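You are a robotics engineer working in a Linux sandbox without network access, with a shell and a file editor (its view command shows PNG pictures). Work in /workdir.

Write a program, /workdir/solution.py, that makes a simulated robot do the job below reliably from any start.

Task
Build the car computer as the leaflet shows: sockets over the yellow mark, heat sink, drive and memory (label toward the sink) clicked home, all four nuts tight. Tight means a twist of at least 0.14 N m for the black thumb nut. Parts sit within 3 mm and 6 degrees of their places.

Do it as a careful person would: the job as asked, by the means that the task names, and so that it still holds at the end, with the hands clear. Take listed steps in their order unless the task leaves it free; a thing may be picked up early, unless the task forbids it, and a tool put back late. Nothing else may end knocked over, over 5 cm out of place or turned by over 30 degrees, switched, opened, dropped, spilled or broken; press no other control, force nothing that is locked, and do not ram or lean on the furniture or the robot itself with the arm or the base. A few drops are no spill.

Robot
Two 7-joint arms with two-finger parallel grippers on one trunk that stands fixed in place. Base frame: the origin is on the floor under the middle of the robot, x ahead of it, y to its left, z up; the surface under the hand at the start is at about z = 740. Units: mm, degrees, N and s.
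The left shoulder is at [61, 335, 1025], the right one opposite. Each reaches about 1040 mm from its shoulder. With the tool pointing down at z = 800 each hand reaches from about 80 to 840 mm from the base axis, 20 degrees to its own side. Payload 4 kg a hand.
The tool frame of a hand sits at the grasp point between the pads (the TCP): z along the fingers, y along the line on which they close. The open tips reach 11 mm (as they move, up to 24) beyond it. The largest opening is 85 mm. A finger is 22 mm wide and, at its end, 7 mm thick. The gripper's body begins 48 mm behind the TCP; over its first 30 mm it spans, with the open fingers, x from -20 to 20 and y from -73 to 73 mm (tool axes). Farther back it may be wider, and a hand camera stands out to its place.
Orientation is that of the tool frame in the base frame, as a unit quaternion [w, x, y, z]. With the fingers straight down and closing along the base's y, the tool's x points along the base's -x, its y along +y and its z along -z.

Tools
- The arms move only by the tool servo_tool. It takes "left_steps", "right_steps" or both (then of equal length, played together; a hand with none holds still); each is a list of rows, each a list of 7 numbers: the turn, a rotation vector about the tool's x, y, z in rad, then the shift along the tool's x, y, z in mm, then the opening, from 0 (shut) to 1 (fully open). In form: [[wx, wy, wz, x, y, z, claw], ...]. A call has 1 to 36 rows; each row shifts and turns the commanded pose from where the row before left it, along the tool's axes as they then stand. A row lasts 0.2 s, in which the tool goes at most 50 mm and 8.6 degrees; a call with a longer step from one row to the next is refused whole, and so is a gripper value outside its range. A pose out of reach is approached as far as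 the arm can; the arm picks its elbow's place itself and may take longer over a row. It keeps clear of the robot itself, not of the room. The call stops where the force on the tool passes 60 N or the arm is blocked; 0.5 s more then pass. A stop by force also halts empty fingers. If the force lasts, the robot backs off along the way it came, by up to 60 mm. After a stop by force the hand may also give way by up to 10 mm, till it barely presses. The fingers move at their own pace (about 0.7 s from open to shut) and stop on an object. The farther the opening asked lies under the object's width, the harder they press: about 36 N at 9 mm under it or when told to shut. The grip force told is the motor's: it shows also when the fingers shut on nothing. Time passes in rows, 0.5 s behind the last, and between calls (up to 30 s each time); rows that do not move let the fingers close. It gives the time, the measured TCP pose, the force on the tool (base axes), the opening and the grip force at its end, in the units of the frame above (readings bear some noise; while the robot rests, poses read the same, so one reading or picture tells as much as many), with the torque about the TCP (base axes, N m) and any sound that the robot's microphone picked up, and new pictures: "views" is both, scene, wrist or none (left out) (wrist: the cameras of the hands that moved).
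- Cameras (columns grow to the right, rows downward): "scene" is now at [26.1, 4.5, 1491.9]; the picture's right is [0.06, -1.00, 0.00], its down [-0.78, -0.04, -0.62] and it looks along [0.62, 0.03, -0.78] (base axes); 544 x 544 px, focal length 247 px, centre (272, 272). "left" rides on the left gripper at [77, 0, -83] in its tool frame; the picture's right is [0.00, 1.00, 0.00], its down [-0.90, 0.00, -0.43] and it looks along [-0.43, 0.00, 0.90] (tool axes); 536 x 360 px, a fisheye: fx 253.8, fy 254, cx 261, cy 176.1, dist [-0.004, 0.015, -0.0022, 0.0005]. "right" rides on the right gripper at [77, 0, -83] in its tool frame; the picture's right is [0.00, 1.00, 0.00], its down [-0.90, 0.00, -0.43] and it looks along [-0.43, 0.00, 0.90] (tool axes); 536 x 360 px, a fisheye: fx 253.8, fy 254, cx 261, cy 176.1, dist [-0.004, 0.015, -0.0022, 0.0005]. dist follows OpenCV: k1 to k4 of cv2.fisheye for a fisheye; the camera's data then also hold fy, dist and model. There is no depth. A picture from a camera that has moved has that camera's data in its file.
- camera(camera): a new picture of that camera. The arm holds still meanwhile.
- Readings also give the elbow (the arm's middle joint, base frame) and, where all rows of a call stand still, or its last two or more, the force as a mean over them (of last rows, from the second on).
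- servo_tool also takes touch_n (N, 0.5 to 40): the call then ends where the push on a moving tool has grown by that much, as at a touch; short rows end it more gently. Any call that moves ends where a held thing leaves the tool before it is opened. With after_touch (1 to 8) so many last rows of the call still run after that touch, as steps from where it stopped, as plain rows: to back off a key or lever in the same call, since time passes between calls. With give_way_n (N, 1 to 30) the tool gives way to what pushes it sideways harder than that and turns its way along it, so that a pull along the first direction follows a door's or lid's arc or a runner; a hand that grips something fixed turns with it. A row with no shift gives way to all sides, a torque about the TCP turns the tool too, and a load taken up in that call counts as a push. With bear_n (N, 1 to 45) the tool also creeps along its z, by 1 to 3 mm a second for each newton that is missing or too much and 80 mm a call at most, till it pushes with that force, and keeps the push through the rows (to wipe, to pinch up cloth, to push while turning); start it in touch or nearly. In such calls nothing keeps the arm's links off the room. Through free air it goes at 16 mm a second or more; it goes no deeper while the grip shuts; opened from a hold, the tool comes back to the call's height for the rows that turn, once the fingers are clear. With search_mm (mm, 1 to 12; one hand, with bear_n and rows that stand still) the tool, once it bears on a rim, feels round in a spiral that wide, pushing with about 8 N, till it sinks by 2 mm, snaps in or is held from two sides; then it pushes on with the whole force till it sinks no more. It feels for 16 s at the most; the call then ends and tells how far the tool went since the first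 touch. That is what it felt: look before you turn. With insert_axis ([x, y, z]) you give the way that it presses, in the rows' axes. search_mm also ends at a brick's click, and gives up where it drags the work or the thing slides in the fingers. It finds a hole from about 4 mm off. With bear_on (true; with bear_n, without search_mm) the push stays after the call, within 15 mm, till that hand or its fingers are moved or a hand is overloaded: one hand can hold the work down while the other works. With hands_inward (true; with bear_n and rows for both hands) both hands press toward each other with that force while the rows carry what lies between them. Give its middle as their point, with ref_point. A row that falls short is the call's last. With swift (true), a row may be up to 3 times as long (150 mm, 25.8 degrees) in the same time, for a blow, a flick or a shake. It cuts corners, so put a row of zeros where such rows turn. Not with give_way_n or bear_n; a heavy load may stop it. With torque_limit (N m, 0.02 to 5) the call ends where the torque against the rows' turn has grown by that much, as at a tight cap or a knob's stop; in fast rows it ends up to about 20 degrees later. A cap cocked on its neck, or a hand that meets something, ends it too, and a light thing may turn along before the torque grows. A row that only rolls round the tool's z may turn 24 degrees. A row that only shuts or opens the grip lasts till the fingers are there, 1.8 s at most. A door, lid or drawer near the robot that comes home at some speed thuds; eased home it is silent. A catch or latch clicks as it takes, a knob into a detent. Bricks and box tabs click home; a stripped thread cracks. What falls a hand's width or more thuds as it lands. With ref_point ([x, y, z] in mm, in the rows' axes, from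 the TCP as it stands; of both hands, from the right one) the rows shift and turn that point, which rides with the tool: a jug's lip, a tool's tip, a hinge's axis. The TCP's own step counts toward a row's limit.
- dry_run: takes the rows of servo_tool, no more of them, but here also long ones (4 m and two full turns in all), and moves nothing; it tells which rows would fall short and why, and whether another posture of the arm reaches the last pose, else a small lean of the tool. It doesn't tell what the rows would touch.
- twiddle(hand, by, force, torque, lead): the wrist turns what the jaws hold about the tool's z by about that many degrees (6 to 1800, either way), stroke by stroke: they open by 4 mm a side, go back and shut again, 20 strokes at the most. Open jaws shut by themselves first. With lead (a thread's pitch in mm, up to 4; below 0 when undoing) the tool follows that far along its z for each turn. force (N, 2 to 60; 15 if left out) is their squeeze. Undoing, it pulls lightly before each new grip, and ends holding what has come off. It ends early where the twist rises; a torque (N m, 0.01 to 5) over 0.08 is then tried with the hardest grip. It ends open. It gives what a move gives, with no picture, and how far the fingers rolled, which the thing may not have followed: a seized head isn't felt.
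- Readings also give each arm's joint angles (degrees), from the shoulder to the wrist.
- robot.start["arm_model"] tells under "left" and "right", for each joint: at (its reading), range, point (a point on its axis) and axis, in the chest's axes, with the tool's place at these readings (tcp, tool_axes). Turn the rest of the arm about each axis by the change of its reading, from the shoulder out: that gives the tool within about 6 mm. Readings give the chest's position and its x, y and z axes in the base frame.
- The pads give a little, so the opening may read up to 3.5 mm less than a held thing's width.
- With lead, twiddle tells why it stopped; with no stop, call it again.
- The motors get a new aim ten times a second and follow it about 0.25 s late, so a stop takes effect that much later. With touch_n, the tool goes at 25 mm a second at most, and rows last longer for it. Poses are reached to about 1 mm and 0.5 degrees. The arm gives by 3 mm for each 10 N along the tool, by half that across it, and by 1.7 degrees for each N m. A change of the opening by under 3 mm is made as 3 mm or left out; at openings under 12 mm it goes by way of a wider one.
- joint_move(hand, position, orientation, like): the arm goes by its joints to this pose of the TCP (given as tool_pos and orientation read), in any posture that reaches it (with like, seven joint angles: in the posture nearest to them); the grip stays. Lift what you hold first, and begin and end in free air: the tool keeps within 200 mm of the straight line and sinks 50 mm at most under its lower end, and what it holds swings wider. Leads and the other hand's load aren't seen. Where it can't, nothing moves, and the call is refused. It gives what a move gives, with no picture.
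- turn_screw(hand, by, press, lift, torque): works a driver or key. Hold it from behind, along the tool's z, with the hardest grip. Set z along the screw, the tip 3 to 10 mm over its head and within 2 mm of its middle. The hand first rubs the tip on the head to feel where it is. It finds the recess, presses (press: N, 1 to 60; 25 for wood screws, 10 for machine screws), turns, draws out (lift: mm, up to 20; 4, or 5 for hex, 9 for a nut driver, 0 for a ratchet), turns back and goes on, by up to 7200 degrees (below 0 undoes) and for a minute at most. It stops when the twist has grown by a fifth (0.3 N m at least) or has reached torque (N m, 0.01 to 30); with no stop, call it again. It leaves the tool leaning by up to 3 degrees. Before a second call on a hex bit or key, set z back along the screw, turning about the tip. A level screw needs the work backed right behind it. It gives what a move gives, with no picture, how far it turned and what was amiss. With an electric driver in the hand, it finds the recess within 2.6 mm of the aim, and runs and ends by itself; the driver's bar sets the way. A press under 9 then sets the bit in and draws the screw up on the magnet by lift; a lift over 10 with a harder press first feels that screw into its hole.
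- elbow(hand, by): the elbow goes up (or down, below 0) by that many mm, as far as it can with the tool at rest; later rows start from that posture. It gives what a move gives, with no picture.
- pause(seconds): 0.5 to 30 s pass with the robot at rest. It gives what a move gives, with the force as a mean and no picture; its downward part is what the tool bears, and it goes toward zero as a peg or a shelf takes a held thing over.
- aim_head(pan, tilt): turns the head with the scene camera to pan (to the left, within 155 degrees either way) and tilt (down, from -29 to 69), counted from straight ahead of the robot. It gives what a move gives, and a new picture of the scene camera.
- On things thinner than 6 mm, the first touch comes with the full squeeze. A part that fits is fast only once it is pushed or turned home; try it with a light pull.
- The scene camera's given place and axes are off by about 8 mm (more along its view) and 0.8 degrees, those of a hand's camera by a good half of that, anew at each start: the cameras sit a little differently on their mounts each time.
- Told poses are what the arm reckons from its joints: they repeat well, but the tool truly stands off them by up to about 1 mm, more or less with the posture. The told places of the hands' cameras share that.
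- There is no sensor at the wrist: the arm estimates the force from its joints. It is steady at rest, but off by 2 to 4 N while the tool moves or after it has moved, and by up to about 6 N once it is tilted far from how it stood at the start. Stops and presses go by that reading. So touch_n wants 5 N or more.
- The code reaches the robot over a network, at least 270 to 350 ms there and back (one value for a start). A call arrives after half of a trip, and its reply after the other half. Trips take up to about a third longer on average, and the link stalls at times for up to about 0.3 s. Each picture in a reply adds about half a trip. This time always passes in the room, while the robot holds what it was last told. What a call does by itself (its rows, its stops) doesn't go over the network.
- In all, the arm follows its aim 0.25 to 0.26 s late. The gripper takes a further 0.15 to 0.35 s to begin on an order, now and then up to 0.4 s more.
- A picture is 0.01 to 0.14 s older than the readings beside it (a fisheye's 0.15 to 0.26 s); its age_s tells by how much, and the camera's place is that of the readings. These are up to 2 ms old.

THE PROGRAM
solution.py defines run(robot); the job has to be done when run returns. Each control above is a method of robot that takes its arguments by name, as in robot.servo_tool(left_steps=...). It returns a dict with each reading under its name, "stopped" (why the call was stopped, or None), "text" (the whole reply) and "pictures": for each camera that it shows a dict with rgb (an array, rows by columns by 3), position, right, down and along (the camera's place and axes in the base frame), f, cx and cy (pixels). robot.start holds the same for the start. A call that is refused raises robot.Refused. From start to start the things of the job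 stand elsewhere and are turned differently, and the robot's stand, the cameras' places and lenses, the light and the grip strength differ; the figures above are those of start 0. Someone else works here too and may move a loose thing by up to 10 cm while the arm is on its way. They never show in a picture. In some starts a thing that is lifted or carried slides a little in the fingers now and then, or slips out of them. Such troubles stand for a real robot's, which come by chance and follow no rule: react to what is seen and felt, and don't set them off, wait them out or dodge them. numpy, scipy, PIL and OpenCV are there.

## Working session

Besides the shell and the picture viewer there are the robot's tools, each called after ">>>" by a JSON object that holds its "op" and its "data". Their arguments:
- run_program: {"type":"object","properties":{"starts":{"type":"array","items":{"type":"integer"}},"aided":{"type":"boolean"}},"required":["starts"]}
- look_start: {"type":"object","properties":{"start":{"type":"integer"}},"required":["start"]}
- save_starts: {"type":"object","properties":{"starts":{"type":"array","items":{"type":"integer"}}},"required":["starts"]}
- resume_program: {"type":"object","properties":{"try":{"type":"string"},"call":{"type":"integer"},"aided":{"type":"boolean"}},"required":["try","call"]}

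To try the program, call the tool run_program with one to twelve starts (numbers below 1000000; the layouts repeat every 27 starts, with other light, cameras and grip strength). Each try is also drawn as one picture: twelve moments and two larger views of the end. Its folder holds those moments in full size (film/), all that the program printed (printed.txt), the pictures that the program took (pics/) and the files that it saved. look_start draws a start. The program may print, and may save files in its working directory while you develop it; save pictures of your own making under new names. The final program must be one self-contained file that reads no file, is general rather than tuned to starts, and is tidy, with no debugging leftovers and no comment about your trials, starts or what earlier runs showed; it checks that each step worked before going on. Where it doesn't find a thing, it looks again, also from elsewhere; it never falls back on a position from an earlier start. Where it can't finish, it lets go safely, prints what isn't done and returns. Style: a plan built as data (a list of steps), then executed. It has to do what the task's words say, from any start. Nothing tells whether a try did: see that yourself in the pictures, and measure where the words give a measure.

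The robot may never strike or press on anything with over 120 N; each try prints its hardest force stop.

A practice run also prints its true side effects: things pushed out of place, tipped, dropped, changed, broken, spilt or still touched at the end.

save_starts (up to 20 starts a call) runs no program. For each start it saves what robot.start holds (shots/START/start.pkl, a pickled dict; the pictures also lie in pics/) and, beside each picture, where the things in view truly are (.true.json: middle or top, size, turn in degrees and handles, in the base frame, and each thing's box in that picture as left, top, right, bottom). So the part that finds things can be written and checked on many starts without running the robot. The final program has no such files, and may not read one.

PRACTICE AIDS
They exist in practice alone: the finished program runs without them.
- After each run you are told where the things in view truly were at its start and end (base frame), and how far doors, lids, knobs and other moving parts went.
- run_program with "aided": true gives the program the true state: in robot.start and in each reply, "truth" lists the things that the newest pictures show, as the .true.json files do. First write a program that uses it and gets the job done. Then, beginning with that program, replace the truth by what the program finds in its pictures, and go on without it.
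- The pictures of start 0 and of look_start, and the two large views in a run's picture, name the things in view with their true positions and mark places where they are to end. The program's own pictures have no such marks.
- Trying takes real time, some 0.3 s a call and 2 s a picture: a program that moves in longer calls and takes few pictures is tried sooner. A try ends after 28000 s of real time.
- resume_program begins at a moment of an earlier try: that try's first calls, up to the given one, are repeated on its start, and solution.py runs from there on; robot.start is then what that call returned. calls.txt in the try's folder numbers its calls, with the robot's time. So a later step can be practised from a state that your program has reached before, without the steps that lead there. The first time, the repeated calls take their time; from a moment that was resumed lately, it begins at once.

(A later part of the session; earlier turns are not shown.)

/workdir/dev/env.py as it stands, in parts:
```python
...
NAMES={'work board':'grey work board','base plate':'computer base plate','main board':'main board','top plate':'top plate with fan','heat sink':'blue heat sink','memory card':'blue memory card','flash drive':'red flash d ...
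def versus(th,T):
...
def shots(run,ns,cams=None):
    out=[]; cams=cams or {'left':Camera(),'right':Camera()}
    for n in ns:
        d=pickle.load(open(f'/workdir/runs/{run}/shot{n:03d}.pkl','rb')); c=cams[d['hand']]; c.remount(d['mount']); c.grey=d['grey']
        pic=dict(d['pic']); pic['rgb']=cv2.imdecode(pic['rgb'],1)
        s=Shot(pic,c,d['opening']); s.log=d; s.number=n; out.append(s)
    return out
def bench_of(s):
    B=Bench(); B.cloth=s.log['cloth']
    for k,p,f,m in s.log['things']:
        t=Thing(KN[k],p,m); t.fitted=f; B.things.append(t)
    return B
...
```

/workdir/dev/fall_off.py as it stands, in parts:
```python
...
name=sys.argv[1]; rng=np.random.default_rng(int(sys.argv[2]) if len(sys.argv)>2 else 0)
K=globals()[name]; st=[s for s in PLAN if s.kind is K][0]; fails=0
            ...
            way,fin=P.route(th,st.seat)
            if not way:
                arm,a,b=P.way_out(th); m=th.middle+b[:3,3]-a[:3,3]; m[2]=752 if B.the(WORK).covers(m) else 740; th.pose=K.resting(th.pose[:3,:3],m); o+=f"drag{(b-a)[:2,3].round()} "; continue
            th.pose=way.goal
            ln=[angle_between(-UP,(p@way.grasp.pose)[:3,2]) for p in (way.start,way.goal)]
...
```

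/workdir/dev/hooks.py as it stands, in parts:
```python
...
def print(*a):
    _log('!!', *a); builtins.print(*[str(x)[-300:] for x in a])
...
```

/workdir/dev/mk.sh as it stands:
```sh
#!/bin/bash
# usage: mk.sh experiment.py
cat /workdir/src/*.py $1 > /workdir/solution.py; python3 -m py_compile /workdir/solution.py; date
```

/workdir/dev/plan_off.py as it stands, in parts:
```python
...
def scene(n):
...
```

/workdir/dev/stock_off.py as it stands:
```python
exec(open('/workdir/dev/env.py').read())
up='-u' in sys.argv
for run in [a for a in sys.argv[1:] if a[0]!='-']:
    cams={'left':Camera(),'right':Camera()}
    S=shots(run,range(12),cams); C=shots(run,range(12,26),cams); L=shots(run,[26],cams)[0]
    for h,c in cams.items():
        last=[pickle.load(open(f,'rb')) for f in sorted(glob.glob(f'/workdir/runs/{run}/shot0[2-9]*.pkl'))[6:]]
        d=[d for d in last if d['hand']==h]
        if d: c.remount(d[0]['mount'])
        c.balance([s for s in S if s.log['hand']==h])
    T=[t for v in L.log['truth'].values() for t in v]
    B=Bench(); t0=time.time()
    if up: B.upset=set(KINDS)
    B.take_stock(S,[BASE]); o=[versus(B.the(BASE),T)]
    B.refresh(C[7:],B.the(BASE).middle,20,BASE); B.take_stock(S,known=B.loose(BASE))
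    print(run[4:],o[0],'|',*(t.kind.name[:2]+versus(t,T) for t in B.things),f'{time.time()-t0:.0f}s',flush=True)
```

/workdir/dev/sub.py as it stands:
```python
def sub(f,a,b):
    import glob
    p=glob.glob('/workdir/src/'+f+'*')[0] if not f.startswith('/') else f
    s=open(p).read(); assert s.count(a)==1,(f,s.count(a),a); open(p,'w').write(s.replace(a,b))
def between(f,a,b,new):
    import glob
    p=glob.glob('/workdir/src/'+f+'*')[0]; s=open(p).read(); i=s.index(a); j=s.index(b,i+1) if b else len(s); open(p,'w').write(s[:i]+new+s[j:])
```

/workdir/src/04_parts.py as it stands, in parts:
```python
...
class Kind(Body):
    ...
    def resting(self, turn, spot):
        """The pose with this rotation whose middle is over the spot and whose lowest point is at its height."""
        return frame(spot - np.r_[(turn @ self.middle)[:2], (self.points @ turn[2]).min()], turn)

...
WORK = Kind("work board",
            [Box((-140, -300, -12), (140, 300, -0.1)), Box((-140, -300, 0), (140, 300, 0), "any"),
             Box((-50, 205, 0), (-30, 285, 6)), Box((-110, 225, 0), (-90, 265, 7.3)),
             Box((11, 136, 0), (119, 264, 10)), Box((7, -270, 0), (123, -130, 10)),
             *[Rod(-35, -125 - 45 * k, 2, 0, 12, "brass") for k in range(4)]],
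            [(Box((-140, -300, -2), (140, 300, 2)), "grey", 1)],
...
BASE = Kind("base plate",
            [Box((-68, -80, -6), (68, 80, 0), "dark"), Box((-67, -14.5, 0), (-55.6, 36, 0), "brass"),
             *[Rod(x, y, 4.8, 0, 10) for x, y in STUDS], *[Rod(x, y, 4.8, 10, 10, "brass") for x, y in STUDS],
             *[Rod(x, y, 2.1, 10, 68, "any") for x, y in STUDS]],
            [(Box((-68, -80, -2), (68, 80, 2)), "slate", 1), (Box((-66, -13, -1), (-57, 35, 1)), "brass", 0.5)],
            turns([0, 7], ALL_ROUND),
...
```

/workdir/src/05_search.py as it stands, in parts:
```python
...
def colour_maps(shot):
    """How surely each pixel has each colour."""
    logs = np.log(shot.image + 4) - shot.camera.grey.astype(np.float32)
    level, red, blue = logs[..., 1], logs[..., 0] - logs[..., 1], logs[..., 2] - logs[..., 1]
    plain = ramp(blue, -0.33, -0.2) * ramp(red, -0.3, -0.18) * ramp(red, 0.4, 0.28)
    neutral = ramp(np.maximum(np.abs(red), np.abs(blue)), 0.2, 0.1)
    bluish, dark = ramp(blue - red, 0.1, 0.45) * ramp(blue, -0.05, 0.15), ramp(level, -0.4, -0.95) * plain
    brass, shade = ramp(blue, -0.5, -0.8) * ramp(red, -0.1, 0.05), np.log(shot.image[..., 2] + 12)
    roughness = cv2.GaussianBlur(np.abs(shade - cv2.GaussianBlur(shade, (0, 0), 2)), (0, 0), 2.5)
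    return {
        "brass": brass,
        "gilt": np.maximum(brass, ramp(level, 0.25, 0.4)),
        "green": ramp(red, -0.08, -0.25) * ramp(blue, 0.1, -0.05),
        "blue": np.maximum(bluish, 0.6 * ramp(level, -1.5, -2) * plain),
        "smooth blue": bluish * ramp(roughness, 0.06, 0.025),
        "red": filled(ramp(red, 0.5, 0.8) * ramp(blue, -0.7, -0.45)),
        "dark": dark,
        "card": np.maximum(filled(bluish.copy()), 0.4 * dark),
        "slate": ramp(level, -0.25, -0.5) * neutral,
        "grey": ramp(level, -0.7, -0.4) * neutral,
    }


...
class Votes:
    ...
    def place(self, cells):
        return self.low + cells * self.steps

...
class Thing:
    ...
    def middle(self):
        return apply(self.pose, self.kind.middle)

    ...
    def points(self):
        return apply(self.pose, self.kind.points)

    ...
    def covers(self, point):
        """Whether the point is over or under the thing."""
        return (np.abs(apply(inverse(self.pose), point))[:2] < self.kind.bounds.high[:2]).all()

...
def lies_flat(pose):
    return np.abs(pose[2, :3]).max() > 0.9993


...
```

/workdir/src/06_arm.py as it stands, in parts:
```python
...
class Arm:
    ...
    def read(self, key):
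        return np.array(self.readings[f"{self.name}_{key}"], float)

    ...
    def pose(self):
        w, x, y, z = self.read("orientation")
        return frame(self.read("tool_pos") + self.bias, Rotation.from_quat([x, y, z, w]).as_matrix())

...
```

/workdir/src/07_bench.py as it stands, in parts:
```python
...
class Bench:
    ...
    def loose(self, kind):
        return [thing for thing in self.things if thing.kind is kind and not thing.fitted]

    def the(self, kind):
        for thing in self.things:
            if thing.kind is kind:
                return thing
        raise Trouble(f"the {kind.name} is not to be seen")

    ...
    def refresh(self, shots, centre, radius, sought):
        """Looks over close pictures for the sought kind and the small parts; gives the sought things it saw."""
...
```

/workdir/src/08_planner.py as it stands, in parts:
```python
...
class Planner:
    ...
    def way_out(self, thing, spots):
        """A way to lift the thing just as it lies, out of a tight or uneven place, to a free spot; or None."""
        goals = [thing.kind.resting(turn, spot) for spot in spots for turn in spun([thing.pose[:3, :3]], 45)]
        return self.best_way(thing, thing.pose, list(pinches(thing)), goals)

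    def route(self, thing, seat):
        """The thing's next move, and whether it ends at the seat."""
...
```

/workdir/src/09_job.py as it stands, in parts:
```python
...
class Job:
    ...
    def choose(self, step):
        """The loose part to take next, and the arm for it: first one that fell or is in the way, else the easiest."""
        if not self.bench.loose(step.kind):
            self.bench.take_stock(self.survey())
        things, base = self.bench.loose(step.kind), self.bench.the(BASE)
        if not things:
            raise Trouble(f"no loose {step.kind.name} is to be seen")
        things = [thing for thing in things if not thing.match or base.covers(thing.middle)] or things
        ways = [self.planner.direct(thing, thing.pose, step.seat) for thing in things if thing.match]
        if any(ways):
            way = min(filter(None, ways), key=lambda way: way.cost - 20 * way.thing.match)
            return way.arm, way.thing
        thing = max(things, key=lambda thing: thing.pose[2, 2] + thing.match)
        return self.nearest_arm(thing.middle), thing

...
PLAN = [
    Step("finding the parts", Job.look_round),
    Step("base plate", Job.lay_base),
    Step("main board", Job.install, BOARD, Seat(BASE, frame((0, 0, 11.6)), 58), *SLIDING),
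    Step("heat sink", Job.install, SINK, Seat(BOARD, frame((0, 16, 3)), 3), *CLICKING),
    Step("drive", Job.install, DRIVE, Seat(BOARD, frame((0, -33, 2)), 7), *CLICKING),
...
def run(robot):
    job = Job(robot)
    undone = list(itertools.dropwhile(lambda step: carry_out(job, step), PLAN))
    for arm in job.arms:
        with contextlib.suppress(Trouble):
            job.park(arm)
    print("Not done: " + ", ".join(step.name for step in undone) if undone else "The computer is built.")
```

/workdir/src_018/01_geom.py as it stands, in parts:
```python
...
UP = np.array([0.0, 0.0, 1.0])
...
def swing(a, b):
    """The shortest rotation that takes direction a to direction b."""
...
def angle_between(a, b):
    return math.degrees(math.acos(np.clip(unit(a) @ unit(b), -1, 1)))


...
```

```bash
cd /workdir; (python dev/stock_off.py 019_start0 019_start1 019_start11 019_start12 018_start20 018_start3 > /tmp/o0 & python dev/stock_off.py 019_start16 019_start23 019_start24 019_start7 018_start5 017_start15 > /tmp/o1; wait); cat /tmp/o0 /tmp/o1 | grep -oE '^start[0-9]+|(ma|fl|me)[0-9.]+[[(][^])]*.' | tr '\n' ' ' | sed 's/start/\n/g'
```

```text
0 ma1.27[3,0,-1] fl1.09[2,1,-1] me0.70[3,1,1] 
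1 ma1.34[-0,-2,-2] fl0.98[-0,-1,-2] me0.98[-0,-1,-1] 
11 ma1.38[1,0,-1] fl1.11[0,-0,-1] me0.65[0,-0,-1] 
12 ma1.39[-0,1,-1] fl1.22[-0,1,-0] me0.71[-1,1,-1] 
20 ma1.22[-0,-1,-1] fl0.78[-1,-0,0] me0.90[0,1,1] 
3 ma1.42[-0,-0,-1] fl1.02[-1,-0,0] me0.96[-1,-0,0] 
16 ma1.14[-1,-1,-1] fl0.75[-1,-1,-1] me0.91[1,0,1] 
23 ma1.27[0,0,-2] fl1.16[-1,-0,-0] me0.90[-1,1,-1] 
24 ma1.39[2,-0,-2] fl0.83[1,-1,-1] me0.83[1,-1,-1] 
7 ma1.27[1,1,-1] fl1.07[0,1,-1] me0.94[1,1,-0] 
5 ma1.42[1,-0,-2] fl0.92[0,-1,-2] me0.87[0,-1,-1] 
15 ma1.27[0,2,-1] fl0.96[-0,2,-1] me0.92[-0,2,-0] 
```

```bash
cd /workdir; cat > /tmp/e.py <<'E'
exec(open('/workdir/dev/sub.py').read())
sub('05','0.4 * dark','0.6 * dark')
sub('09','''        things, base = self.bench.loose(step.kind), self.bench.the(BASE)
        if not things:
''','''        things, base = self.bench.loose(step.kind), self.bench.the(BASE)
        if not things and step.kind.holder:  # seen from afar and edge on it is easily missed
            things = [Thing(step.kind, self.bench.place(step.kind.holder))]
        if not things:
''')
sub('/workdir/dev/fall_off.py','''            if not way:
                arm,a,b=P.way_out(th); m=th.middle+b[:3,3]-a[:3,3]; m[2]=752 if B.the(WORK).covers(m) else 740; th.pose=K.resting(th.pose[:3,:3],m); o+=f"drag{(b-a)[:2,3].round()} "; continue
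''','')
E
python /tmp/e.py
cat > dev/tight_off.py <<'E'
"""Finds a fallen part in stored looks and plans on from there: tight_off.py KIND:run:first ..."""
exec(open('/workdir/dev/plan_off.py').read().split("if __name__")[0])
for a in sys.argv[1:]:
    K,run,first,*cnt=a.split(':'); K=globals()[K]; first=int(first)
    S=shots(run,range(first,first+(int(cnt[0]) if cnt else 5))); B=bench_of(S[-1]); B.upset={K}; T=S[-1].log['truth'][NAMES[K.name]]
    got=B.refresh(S,np.array(T[0]['centre'],float),130,K)
    if not got: print(a,'not found'); continue
    job=scene(int(run.split('start')[1])%27); job.bench=B; P=Planner(B,job.arms); th=got[0]; st=[s for s in PLAN if s.kind is K][0]
    o=versus(th,T)+' '; t0=time.time()
    try:
        for k in range(7):
            way,fin=P.route(th,st.seat); th.pose=way.goal
            ln=[angle_between(-UP,(p@way.grasp.pose)[:3,2]) for p in (way.start,way.goal)]
            o+=f"{way.arm.name[0].upper()}{way.cost:.0f} w{way.grasp.width} g{way.grasp.cost}({ln[0]:.0f},{ln[1]:.0f}) "
            if not lies_flat(th.pose):
                s=th.pose[:3,np.abs(th.pose[2,:3]).argmax()]; th.pose=K.resting(swing(s*s[2],UP)@th.pose[:3,:3],np.r_[th.middle[:2],th.points[:,2].min()])
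            if fin: break
    except Trouble as e: o+='FAIL'
    print(a,o,f'{time.time()-t0:.0f}s',flush=True)
E
grep -E 'refresh|stock #|  flash' runs/019_start11/log.txt | cut -c1-130 | sed -n '9,20p'
(python dev/tight_off.py CARD:019_start16:81 CARD:019_start7:81 CARD:019_start23:84 CARD:018_start0:51 > /tmp/o0 & python dev/tight_off.py  CARD:018_start16:51 DRIVE:019_start0:46 DRIVE:019_start24:46 DRIVE:019_start12:46 DRIVE:019_start1:73 > /tmp/o1; wait); cat /tmp/o0 /tmp/o1
```

```text
[207|384]  refresh #49,50,51,52,53 cpu 4.3 | loose {'he': 0, 'sp': 4, 'th': 4}
[245|435] stock #54-65 cpu 17 cloth 0
[298|525] stock #71-82 cpu 20 cloth 0
[298|525]        flash drive(640.1,-219.7,761.2 y-174.9 t90.1) m0.80 vs[1,-0,-1 y5.0 T90]
[313|571]  refresh #83,84,85,86,87 cpu 9.5 flash drive(640.4,-219.9,761.3 y-173.1 t90.7) m0.84 vs[1,-0,-1 y5.0 T90] | loose {'he':
[343|639]  refresh #93,94,95,96,97 cpu 9.0 flash drive(640.3,-220.1,761.2 y-173.9 t90.6) m0.85 vs[1,-1,-1 y5.0 T90] | loose {'he':
[373|708]  refresh #103,104,105,106,107 cpu 8.5 flash drive(640.2,-220.1,761.2 y-174.1 t90.5) m0.89 vs[1,-1,-1 y5.0 T90] | loose {
[403|777]  refresh #113,114,115,116,117 cpu 6.8 flash drive(640.4,-219.9,761.3 y-174.2 t90.3) m0.88 vs[1,-1,-1 y5.0 T90] | loose {
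CARD:019_start16:81 1.26[1,-1,-1 T90/91 y-81] L23 w30 g5(0,0) L65 w67.6 g5(62,28) L15 w3 g0(0,0)  1s
CARD:019_start7:81 1.58[-0,1,-1 T104/104 y178] L18 w67 g8(0,0) L88 w67.6 g5(1,1) L91 w67.6 g5(54,36) L18 w3 g0(0,0)  1s
CARD:019_start23:84 1.62[-0,-0,-1 T89/90 y10] L55 w67.6 g5(0,1) R47 w67.6 g5(45,45) L14 w3 g0(0,0)  0s
CARD:018_start0:51 1.48[2,0,-2 T106/109 y179] L111 w67.6 g5(17,1) L89 w67.6 g5(62,28) L22 w3 g0(0,0)  0s
CARD:018_start16:51 1.48[-0,0,-1 T84/83 y-34] L5 w67 g4(0,0) L70 w67.6 g5(1,1) L66 w67.6 g5(62,28) L15 w3 g0(0,0)  1s
DRIVE:019_start0:46 1.13[1,-0,0 T90/81 y-47] L94 w24.4 g5(1,1) L77 w24.4 g5(54,36) L5 w8 g0(0,0)  0s
DRIVE:019_start24:46 1.23[1,-1,-0 T83/82 y-38] R24 w31 g12(0,0) L81 w24.4 g5(1,1) L72 w24.4 g5(54,36) L5 w8 g0(0,0)  1s
DRIVE:019_start12:46 0.99[-0,1,0 T90/90 y45] L53 w8 g3(30,60) L5 w8 g0(0,0)  0s
DRIVE:019_start1:73 1.35[-0,-1,-1 T90/90 y-13] L92 w24.4 g5(62,28) L14 w8 g0(0,0)  0s
```

```bash
cd /workdir; python dev/tight_off.py DRIVE:019_start11:83; cat > dev/drops.py <<'E'
_DROPS = {
 0: ({'memory card': [(0.1, 0)], 'flash drive': [(0.5, 20)]}, 'nut 4'),
 16: ({'memory card': [(0.6, 15)]}, 'memory'),
 11: ({'memory card': [(0.5, 0)], 'flash drive': [(0.9, 10)]}, 'nut 4'),
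 7: ({'memory card': [(0.85, 10)]}, 'memory'),
 24: ({'flash drive': [(0.4, 30)], 'memory card': [(0.3, 20)]}, 'memory'),
 12: ({'flash drive': [(0.25, 10)], 'memory card': [(0.2, 30)]}, 'memory'),
 1: ({'flash drive': [(0.5, 0)], 'memory card': [(0.97, 0)]}, 'nut 4'),
 23: ({'memory card': [(0.5, 10)]}, 'nut 4'),
}
_FORCE_DRAG = (12,)
E
dev/mk.sh "dev/hooks.py dev/starts.py dev/drops.py"; python -c "import solution"; rm -f log.txt; python dev/plan_off.py 0 5 20 | cut -c1-250
```

```text
DRIVE:019_start11:83 1.26[1,-0,-1 T91/90 y-88] R8 w35 g8(0,0) R89 w24.4 g5(1,1) L70 w24.4 g5(62,28) L9 w8 g0(0,0)  1s
0: base [638.  22.] y0 lack 4 ma:L1 he:L3 dr:L4 me:L21 sp:L2 sp:R9 sp:L0 sp:R0 to:R7 nu:L7 nu:R10 nu:R3 nu:R0 1s
5: base [588.  22.] y0 lack 0 ma:L1 he:L6(14,0) dr:L4 me:L15 sp:L2 sp:R1 sp:L0 sp:R1 to:R1 nu:L0 nu:R3 nu:R4 nu:R142(45,45)>R85(45,45)>R0 3s
20: base [459.  31.] y7 lack 0 -> [528.  32. 758.] r3 h20 lack 0 ma:L1 he:L15 dr:L4 me:L15 sp:R1 sp:L1 sp:L0 sp:R0 to:R2 nu:R0 nu:L0 nu:R3 nu:R110(30,60)>L0 1s
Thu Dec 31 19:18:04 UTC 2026
```

>>> {"op": "run_program", "data": {"starts": [0,16,11,7,24,12,1,23], "aided": true}}

```text
start 0: the program ran to its end; ended at 1939 s after 652 calls; force stops 0; side effects: none; picture: runs/020_start0/film.png
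truly, at the start (base frame, mm): computer base plate middle [638.0, 22.0, 789.0], turned -90.0 degrees; main board middle [722.0, 222.0, 771.0], turned -90.0 degrees; top plate with fan middle [723.0, -178.0, 771.0], turned -90.0 degrees; brass spacer middle [546.0, -3.0, 774.0], turned -9.0 degrees; brass spacer middle [478.0, -151.0, 762.0], turned 70.0 degrees; brass spacer middle [505.0, -139.0, 762.0], turned 175.0 degrees; brass spacer middle [625.0, -260.0, 774.0], turned 30.0 degrees; blue heat sink middle [606.0, 346.0, 753.0], turned -87.0 degrees; blue memory card middle [618.0, 267.0, 768.0], turned -90.0 degrees; red flash drive middle [558.0, 267.0, 771.0], turned -90.0 degrees; black thumb nut middle [505.0, -37.0, 747.0], turned 61.0 degrees; black thumb nut middle [523.0, -185.0, 759.0], turned -51.0 degrees; black thumb nut middle [575.0, -252.0, 759.0], turned 32.0 degrees; black thumb nut middle [527.0, -272.0, 759.0], turned 21.0 degrees; grey work board middle [658.0, 22.0, 753.0], turned -90.0 degrees
truly, at the end (base frame, mm): computer base plate middle [638.0, 23.0, 789.0], turned -90.0 degrees; main board middle [637.0, 22.0, 777.0], turned -91.0 degrees; top plate with fan middle [638.0, 22.0, 823.0], turned -90.0 degrees; brass spacer middle [595.0, 77.0, 792.0], turned -5.0 degrees; brass spacer middle [682.0, 76.0, 792.0], turned 10.0 degrees; brass spacer middle [593.0, -32.0, 792.0], turned -171.0 degrees; brass spacer middle [681.0, -32.0, 792.0], turned 92.0 degrees; blue memory card middle [678.0, 22.0, 786.0], turned -91.0 degrees; red flash drive middle [638.0, -11.0, 789.0], turned 89.0 degrees; black thumb nut middle [682.0, 76.0, 825.0], turned 25.0 degrees; black thumb nut middle [593.0, -31.0, 825.0], turned -68.0 degrees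; black thumb nut middle [681.0, -32.0, 825.0], turned 31.0 degrees; black thumb nut middle [594.0, 77.0, 825.0], turned -12.0 degrees; green work shorts middle [632.0, 481.0, 773.0], its own corners (two of the hem, then the upper outer ends) [[622.0, 435.0, 741.0], [751.0, 444.0, 741.0], [750.0, 549.0, 745.0], [602.0, 574.0, 742.0]], the middle of its top edge [708.0, 501.0, 741.0], 18% lying open
drive: dropped on purpose
memory: dropped on purpose
The computer is built.

start 16: the program ran to its end; ended at 703 s after 322 calls; force stops 0; side effects: none; picture: runs/020_start16/film.png
truly, at the start (base frame, mm): computer base plate middle [596.0, 12.0, 789.0], turned -90.0 degrees; main board middle [679.0, 212.0, 771.0], turned -90.0 degrees; top plate with fan middle [682.0, -188.0, 771.0], turned -90.0 degrees; brass spacer middle [449.0, -42.0, 762.0], turned -31.0 degrees; brass spacer middle [540.0, -151.0, 774.0], turned 28.0 degrees; brass spacer middle [488.0, -54.0, 774.0], turned -93.0 degrees; brass spacer middle [552.0, -113.0, 774.0], turned 164.0 degrees; blue heat sink middle [421.0, 227.0, 753.0], turned 121.0 degrees; blue memory card middle [574.0, 257.0, 768.0], turned -90.0 degrees; red flash drive middle [514.0, 256.0, 771.0], turned -90.0 degrees; black thumb nut middle [569.0, -210.0, 759.0], turned 91.0 degrees; black thumb nut middle [448.0, -187.0, 747.0], turned 45.0 degrees; black thumb nut middle [517.0, -208.0, 759.0], turned -90.0 degrees; black thumb nut middle [447.0, -298.0, 747.0], turned 15.0 degrees; grey work board middle [616.0, 12.0, 753.0], turned -90.0 degrees; green work shorts middle [582.0, 481.0, 773.0], its own corners (two of the hem, then the upper outer ends) [[572.0, 435.0, 741.0],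 [701.0, 444.0, 741.0], [700.0, 548.0, 745.0], [552.0, 574.0, 742.0]], the middle of its top edge [658.0, 501.0, 741.0], 18% lying open
truly, at the end (base frame, mm): computer base plate middle [596.0, 12.0, 789.0], turned -90.0 degrees; main board middle [595.0, 12.0, 777.0], turned -90.0 degrees; top plate with fan middle [682.0, -188.0, 771.0], turned -90.0 degrees; brass spacer middle [449.0, -42.0, 762.0], turned -31.0 degrees; brass spacer middle [540.0, -151.0, 774.0], turned 28.0 degrees; brass spacer middle [488.0, -54.0, 774.0], turned -93.0 degrees; brass spacer middle [552.0, -113.0, 774.0], turned 164.0 degrees; blue heat sink middle [596.0, 28.0, 785.0], turned 180.0 degrees; blue memory card middle [636.0, 11.0, 786.0], turned -90.0 degrees; red flash drive middle [596.0, -21.0, 789.0], turned 89.0 degrees; black thumb nut middle [569.0, -210.0, 759.0], turned 91.0 degrees; black thumb nut middle [448.0, -187.0, 747.0], turned 45.0 degrees; black thumb nut middle [517.0, -208.0, 759.0], turned -90.0 degrees; black thumb nut middle [447.0, -298.0, 747.0], turned 15.0 degrees; green work shorts middle [582.0, 481.0, 773.0], its own corners (two of the hem, then the upper outer ends) [[572.0, 435.0, 741.0], [701.0, 444.0, 741.0], [700.0, 548.0, 745.0], [552.0, 574.0, 742.0]], the middle of its top edge [658.0, 501.0, 741.0], 18% lying open
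memory: dropped on purpose
The computer is built.

start 11: the program ran to its end; ended at 2294 s after 810 calls; force stops 0; side effects: none; picture: runs/020_start11/film.png
truly, at the start (base frame, mm): computer base plate middle [638.0, -28.0, 789.0], turned -90.0 degrees; main board middle [722.0, 172.0, 771.0], turned -90.0 degrees; top plate with fan middle [723.0, -228.0, 771.0], turned -90.0 degrees; brass spacer middle [549.0, -28.0, 774.0], turned 18.0 degrees; brass spacer middle [625.0, -303.0, 774.0], turned -97.0 degrees; brass spacer middle [482.0, -233.0, 762.0], turned -34.0 degrees; brass spacer middle [491.0, -145.0, 762.0], turned -170.0 degrees; blue heat sink middle [472.0, 204.0, 753.0], turned 139.0 degrees; blue memory card middle [618.0, 217.0, 768.0], turned -90.0 degrees; red flash drive middle [558.0, 217.0, 771.0], turned -90.0 degrees; black thumb nut middle [482.0, -104.0, 747.0], turned -29.0 degrees; black thumb nut middle [538.0, -113.0, 759.0], turned -132.0 degrees; black thumb nut middle [536.0, -253.0, 759.0], turned 159.0 degrees; black thumb nut middle [519.0, -346.0, 747.0], turned 2.0 degrees; green work shorts middle [632.0, 431.0, 773.0], its own corners (two of the hem, then the upper outer ends) [[622.0, 385.0, 741.0], [751.0, 394.0, 741.0], [750.0, 499.0, 745.0], [602.0, 524.0, 742.0]], the middle of its top edge [708.0, 451.0, 741.0], 18% lying open; grey work board middle [658.0, -28.0, 753.0], turned -90.0 degrees
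truly, at the end (base frame, mm): computer base plate middle [640.0, 2.0, 789.0], turned -89.0 degrees; main board middle [640.0, 2.0, 777.0], turned -89.0 degrees; top plate with fan middle [641.0, 2.0, 823.0], turned -89.0 degrees; brass spacer middle [597.0, -52.0, 792.0], turned 21.0 degrees; brass spacer middle [685.0, -52.0, 792.0], turned -36.0 degrees; brass spacer middle [596.0, 55.0, 792.0], turned -20.0 degrees; brass spacer middle [684.0, 57.0, 792.0], turned 164.0 degrees; blue memory card middle [681.0, 3.0, 788.0], turned -89.0 degrees; red flash drive middle [641.0, -31.0, 789.0], turned -89.0 degrees; black thumb nut middle [684.0, 56.0, 825.0], turned -25.0 degrees; black thumb nut middle [685.0, -52.0, 825.0], turned -169.0 degrees; black thumb nut middle [596.0, 56.0, 825.0], turned 157.0 degrees; black thumb nut middle [597.0, -52.0, 825.0], turned -42.0 degrees; green work shorts middle [632.0, 431.0, 773.0], its own corners (two of the hem, then the upper outer ends) [[622.0, 385.0, 741.0], [751.0, 394.0, 741.0], [750.0, 499.0, 745.0], [602.0, 524.0, 742.0]], the middle of its top edge [708.0, 451.0, 741.0], 18% lying open
drive: dropped on purpose
memory: dropped on purpose
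memory: the memory card is no longer where it was seen
memory: the memory card slipped out of the fingers
The computer is built.

start 7: the program ran to its end; ended at 851 s after 415 calls; force stops 0; side effects: none; picture: runs/020_start7/film.png
truly, at the start (base frame, mm): computer base plate middle [588.0, 22.0, 789.0], turned -90.0 degrees; main board middle [672.0, 222.0, 771.0], turned -90.0 degrees; top plate with fan middle [673.0, -178.0, 771.0], turned -90.0 degrees; brass spacer middle [424.0, -41.0, 762.0], turned 156.0 degrees; brass spacer middle [565.0, -294.0, 762.0], turned -180.0 degrees; brass spacer middle [442.0, -159.0, 762.0], turned -49.0 degrees; brass spacer middle [414.0, -69.0, 762.0], turned -66.0 degrees; blue heat sink middle [426.0, 186.0, 753.0], turned 130.0 degrees; blue memory card middle [568.0, 267.0, 768.0], turned -90.0 degrees; red flash drive middle [508.0, 267.0, 771.0], turned -90.0 degrees; black thumb nut middle [451.0, -108.0, 747.0], turned -170.0 degrees; black thumb nut middle [440.0, -6.0, 747.0], turned -93.0 degrees; black thumb nut middle [454.0, -240.0, 747.0], turned 107.0 degrees; black thumb nut middle [543.0, -246.0, 759.0], turned -113.0 degrees; grey work board middle [608.0, 22.0, 753.0], turned -90.0 degrees; green work shorts middle [582.0, 481.0, 773.0], its own corners (two of the hem, then the upper outer ends) [[572.0, 435.0, 741.0], [701.0, 444.0, 741.0], [700.0, 548.0, 745.0], [552.0, 574.0, 742.0]], the middle of its top edge [658.0, 501.0, 741.0], 18% lying open
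truly, at the end (base frame, mm): computer base plate middle [589.0, 22.0, 789.0], turned -90.0 degrees; main board middle [589.0, 21.0, 777.0], turned -90.0 degrees; top plate with fan middle [673.0, -178.0, 771.0], turned -90.0 degrees; brass spacer middle [424.0, -41.0, 762.0], turned 156.0 degrees; brass spacer middle [565.0, -294.0, 762.0], turned -180.0 degrees; brass spacer middle [442.0, -159.0, 762.0], turned -49.0 degrees; brass spacer middle [414.0, -69.0, 762.0], turned -66.0 degrees; blue heat sink middle [589.0, 37.0, 785.0], turned -180.0 degrees; blue memory card middle [629.0, 21.0, 786.0], turned -90.0 degrees; red flash drive middle [589.0, -12.0, 789.0], turned 90.0 degrees; black thumb nut middle [451.0, -108.0, 747.0], turned -170.0 degrees; black thumb nut middle [440.0, -6.0, 747.0], turned -93.0 degrees; black thumb nut middle [454.0, -240.0, 747.0], turned 107.0 degrees; black thumb nut middle [543.0, -246.0, 759.0], turned -113.0 degrees; green work shorts middle [582.0, 481.0, 773.0], its own corners (two of the hem, then the upper outer ends) [[572.0, 435.0, 741.0], [701.0, 444.0, 741.0], [700.0, 548.0, 745.0], [552.0, 574.0, 742.0]], the middle of its top edge [658.0, 501.0, 741.0], 18% lying open
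memory: dropped on purpose
The computer is built.

start 24: the program ran to its end; ended at 1026 s after 499 calls; force stops 0; side effects: none; picture: runs/020_start24/film.png
truly, at the start (base frame, mm): computer base plate middle [588.0, 22.0, 789.0], turned -90.0 degrees; main board middle [672.0, 222.0, 771.0], turned -90.0 degrees; top plate with fan middle [673.0, -178.0, 771.0], turned -90.0 degrees; brass spacer middle [428.0, 3.0, 762.0], turned 96.0 degrees; brass spacer middle [558.0, -122.0, 774.0], turned -114.0 degrees; brass spacer middle [559.0, -152.0, 774.0], turned -119.0 degrees; brass spacer middle [462.0, -175.0, 762.0], turned -114.0 degrees; blue heat sink middle [428.0, 257.0, 753.0], turned -45.0 degrees; blue memory card middle [568.0, 267.0, 768.0], turned -90.0 degrees; red flash drive middle [508.0, 267.0, 771.0], turned -90.0 degrees; black thumb nut middle [575.0, -275.0, 759.0], turned 79.0 degrees; black thumb nut middle [471.0, 13.0, 759.0], turned -167.0 degrees; black thumb nut middle [519.0, -290.0, 747.0], turned 163.0 degrees; black thumb nut middle [447.0, -290.0, 747.0], turned 14.0 degrees; grey work board middle [608.0, 22.0, 753.0], turned -90.0 degrees
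truly, at the end (base frame, mm): computer base plate middle [589.0, 23.0, 789.0], turned -91.0 degrees; main board middle [589.0, 22.0, 777.0], turned -91.0 degrees; top plate with fan middle [673.0, -178.0, 771.0], turned -90.0 degrees; brass spacer middle [428.0, 3.0, 762.0], turned 96.0 degrees; brass spacer middle [558.0, -122.0, 774.0], turned -114.0 degrees; brass spacer middle [559.0, -152.0, 774.0], turned -119.0 degrees; brass spacer middle [462.0, -175.0, 762.0], turned -114.0 degrees; blue heat sink middle [590.0, 38.0, 785.0], turned -1.0 degrees; blue memory card middle [602.0, 214.0, 754.0], turned -78.0 degrees; red flash drive middle [589.0, -11.0, 789.0], turned -91.0 degrees; black thumb nut middle [575.0, -275.0, 759.0], turned 79.0 degrees; black thumb nut middle [471.0, 13.0, 759.0], turned -167.0 degrees; black thumb nut middle [519.0, -290.0, 747.0], turned 163.0 degrees; black thumb nut middle [447.0, -290.0, 747.0], turned 14.0 degrees; green work shorts middle [582.0, 481.0, 773.0], its own corners (two of the hem, then the upper outer ends) [[572.0, 435.0, 741.0], [701.0, 444.0, 741.0], [700.0, 548.0, 745.0], [552.0, 574.0, 742.0]], the middle of its top edge [658.0, 501.0, 741.0], 18% lying open
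drive: dropped on purpose
memory: dropped on purpose
memory: the fingers did not close on the memory card as they should
memory: the fingers did not close on the memory card as they should
memory: the fingers cannot get at the memory card
memory: the fingers did not close on the memory card as they should
memory: the fingers cannot get at the memory card
Not done: memory

start 12: the program ran to its end; ended at 1071 s after 519 calls; force stops 0; side effects: none; picture: runs/020_start12/film.png
truly, at the start (base frame, mm): computer base plate middle [638.0, 22.0, 789.0], turned -90.0 degrees; main board middle [722.0, 222.0, 771.0], turned -90.0 degrees; top plate with fan middle [723.0, -178.0, 771.0], turned -90.0 degrees; brass spacer middle [605.0, -130.0, 774.0], turned -136.0 degrees; brass spacer middle [530.0, -58.0, 774.0], turned 28.0 degrees; brass spacer middle [498.0, -136.0, 762.0], turned 170.0 degrees; brass spacer middle [640.0, -305.0, 762.0], turned 80.0 degrees; blue heat sink middle [575.0, 142.0, 765.0], turned -24.0 degrees; blue memory card middle [618.0, 267.0, 768.0], turned -90.0 degrees; red flash drive middle [558.0, 267.0, 771.0], turned -90.0 degrees; black thumb nut middle [497.0, -58.0, 747.0], turned -174.0 degrees; black thumb nut middle [493.0, 11.0, 747.0], turned -56.0 degrees; black thumb nut middle [570.0, -302.0, 747.0], turned -31.0 degrees; black thumb nut middle [523.0, -254.0, 759.0], turned 123.0 degrees; grey work board middle [658.0, 22.0, 753.0], turned -90.0 degrees
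truly, at the end (base frame, mm): computer base plate middle [638.0, 22.0, 789.0], turned -90.0 degrees; main board middle [638.0, 23.0, 777.0], turned -90.0 degrees; top plate with fan middle [723.0, -178.0, 771.0], turned -90.0 degrees; brass spacer middle [605.0, -130.0, 774.0], turned -136.0 degrees; brass spacer middle [530.0, -58.0, 774.0], turned 28.0 degrees; brass spacer middle [498.0, -136.0, 762.0], turned 170.0 degrees; brass spacer middle [640.0, -305.0, 762.0], turned 80.0 degrees; blue heat sink middle [639.0, 39.0, 785.0], turned 0.0 degrees; blue memory card middle [679.0, 22.0, 786.0], turned -90.0 degrees; red flash drive middle [639.0, -10.0, 789.0], turned -90.0 degrees; black thumb nut middle [497.0, -58.0, 747.0], turned -174.0 degrees; black thumb nut middle [493.0, 11.0, 747.0], turned -56.0 degrees; black thumb nut middle [570.0, -302.0, 747.0], turned -31.0 degrees; black thumb nut middle [523.0, -254.0, 759.0], turned 123.0 degrees; green work shorts middle [632.0, 481.0, 773.0], its own corners (two of the hem, then the upper outer ends) [[622.0, 435.0, 741.0], [751.0, 444.0, 741.0], [750.0, 549.0, 745.0], [602.0, 574.0, 742.0]], the middle of its top edge [708.0, 501.0, 741.0], 18% lying open
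heat sink: the heat sink is no longer where it was seen
drive: dropped on purpose
drive: the fingers did not close on the flash drive as they should
memory: dropped on purpose
memory: the fingers did not close on the memory card as they should
The computer is built.

start 1: the program ran to its end; ended at 2458 s after 877 calls; force stops 0; side effects: none; picture: runs/020_start1/film.png
truly, at the start (base frame, mm): computer base plate middle [678.0, -69.0, 789.0], turned 28.0 degrees; main board middle [791.0, 138.0, 771.0], turned -90.0 degrees; top plate with fan middle [790.0, -262.0, 771.0], turned -90.0 degrees; brass spacer middle [530.0, -161.0, 762.0], turned -26.0 degrees; brass spacer middle [660.0, -394.0, 762.0], turned -157.0 degrees; brass spacer middle [517.0, -268.0, 762.0], turned 159.0 degrees; brass spacer middle [700.0, -392.0, 762.0], turned 10.0 degrees; blue heat sink middle [627.0, 126.0, 765.0], turned 154.0 degrees; blue memory card middle [686.0, 183.0, 768.0], turned -90.0 degrees; red flash drive middle [626.0, 183.0, 771.0], turned -90.0 degrees; black thumb nut middle [544.0, -261.0, 747.0], turned -89.0 degrees; black thumb nut middle [544.0, -216.0, 747.0], turned 103.0 degrees; black thumb nut middle [617.0, -430.0, 747.0], turned -104.0 degrees; black thumb nut middle [586.0, -352.0, 759.0], turned 138.0 degrees
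truly, at the end (base frame, mm): computer base plate middle [650.0, 7.0, 789.0], turned -89.0 degrees; main board middle [650.0, 7.0, 777.0], turned -89.0 degrees; top plate with fan middle [650.0, 7.0, 823.0], turned -89.0 degrees; brass spacer middle [695.0, -47.0, 792.0], turned -82.0 degrees; brass spacer middle [608.0, -48.0, 792.0], turned -172.0 degrees; brass spacer middle [605.0, 60.0, 792.0], turned 47.0 degrees; blue heat sink middle [650.0, 23.0, 785.0], turned 91.0 degrees; blue memory card middle [690.0, 8.0, 786.0], turned -89.0 degrees; red flash drive middle [651.0, -26.0, 789.0], turned 91.0 degrees; black thumb nut middle [607.0, -48.0, 825.0], turned 79.0 degrees; black thumb nut middle [695.0, -46.0, 825.0], turned 91.0 degrees; black thumb nut middle [693.0, 62.0, 825.0], turned -58.0 degrees; black thumb nut middle [605.0, 60.0, 825.0], turned -177.0 degrees; green work shorts middle [682.0, 381.0, 773.0], its own corners (two of the hem, then the upper outer ends) [[672.0, 335.0, 741.0], [801.0, 344.0, 741.0], [800.0, 448.0, 745.0], [652.0, 474.0, 742.0]], the middle of its top edge [758.0, 401.0, 741.0], 18% lying open
drive: dropped on purpose
drive: the flash drive would not go in
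memory: dropped on purpose
nut 2: the nut came off its stud
The computer is built.

start 23: the program ran to its end; ended at 1987 s after 627 calls; force stops 0; side effects: none; picture: runs/020_start23/film.png
truly, at the start (base frame, mm): computer base plate middle [688.0, -78.0, 789.0], turned -90.0 degrees; main board middle [772.0, 122.0, 771.0], turned -90.0 degrees; top plate with fan middle [773.0, -278.0, 771.0], turned -90.0 degrees; brass spacer middle [645.0, -185.0, 774.0], turned 35.0 degrees; brass spacer middle [545.0, -253.0, 762.0], turned -35.0 degrees; brass spacer middle [663.0, -252.0, 774.0], turned 115.0 degrees; brass spacer middle [604.0, -268.0, 774.0], turned 126.0 degrees; blue heat sink middle [670.0, 41.0, 765.0], turned 89.0 degrees; blue memory card middle [668.0, 167.0, 768.0], turned -90.0 degrees; red flash drive middle [608.0, 167.0, 771.0], turned -90.0 degrees; black thumb nut middle [535.0, -109.0, 747.0], turned -13.0 degrees; black thumb nut middle [533.0, -157.0, 747.0], turned -79.0 degrees; black thumb nut middle [583.0, -320.0, 759.0], turned -2.0 degrees; black thumb nut middle [535.0, -416.0, 747.0], turned -180.0 degrees; grey work board middle [708.0, -78.0, 753.0], turned -90.0 degrees; green work shorts middle [682.0, 381.0, 773.0], its own corners (two of the hem, then the upper outer ends) [[672.0, 336.0, 741.0], [801.0, 344.0, 741.0], [800.0, 449.0, 745.0], [652.0, 474.0, 742.0]], the middle of its top edge [758.0, 401.0, 741.0], 18% lying open
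truly, at the end (base frame, mm): computer base plate middle [488.0, 3.0, 777.0], turned -90.0 degrees; main board middle [488.0, 3.0, 765.0], turned -90.0 degrees; top plate with fan middle [489.0, 4.0, 811.0], turned -90.0 degrees; brass spacer middle [444.0, -50.0, 780.0], turned 52.0 degrees; brass spacer middle [533.0, 57.0, 780.0], turned 24.0 degrees; brass spacer middle [532.0, -51.0, 780.0], turned -173.0 degrees; blue memory card middle [528.0, 3.0, 774.0], turned -90.0 degrees; red flash drive middle [489.0, -30.0, 777.0], turned 90.0 degrees; black thumb nut middle [532.0, 57.0, 813.0], turned -24.0 degrees; black thumb nut middle [444.0, -51.0, 813.0], turned 52.0 degrees; black thumb nut middle [444.0, 57.0, 813.0], turned 14.0 degrees; black thumb nut middle [532.0, -51.0, 813.0], turned 173.0 degrees; green work shorts middle [682.0, 381.0, 773.0], its own corners (two of the hem, then the upper outer ends) [[672.0, 336.0, 741.0], [801.0, 344.0, 741.0], [800.0, 449.0, 745.0], [652.0, 474.0, 742.0]], the middle of its top edge [758.0, 401.0, 741.0], 18% lying open
memory: dropped on purpose
The computer is built.
```

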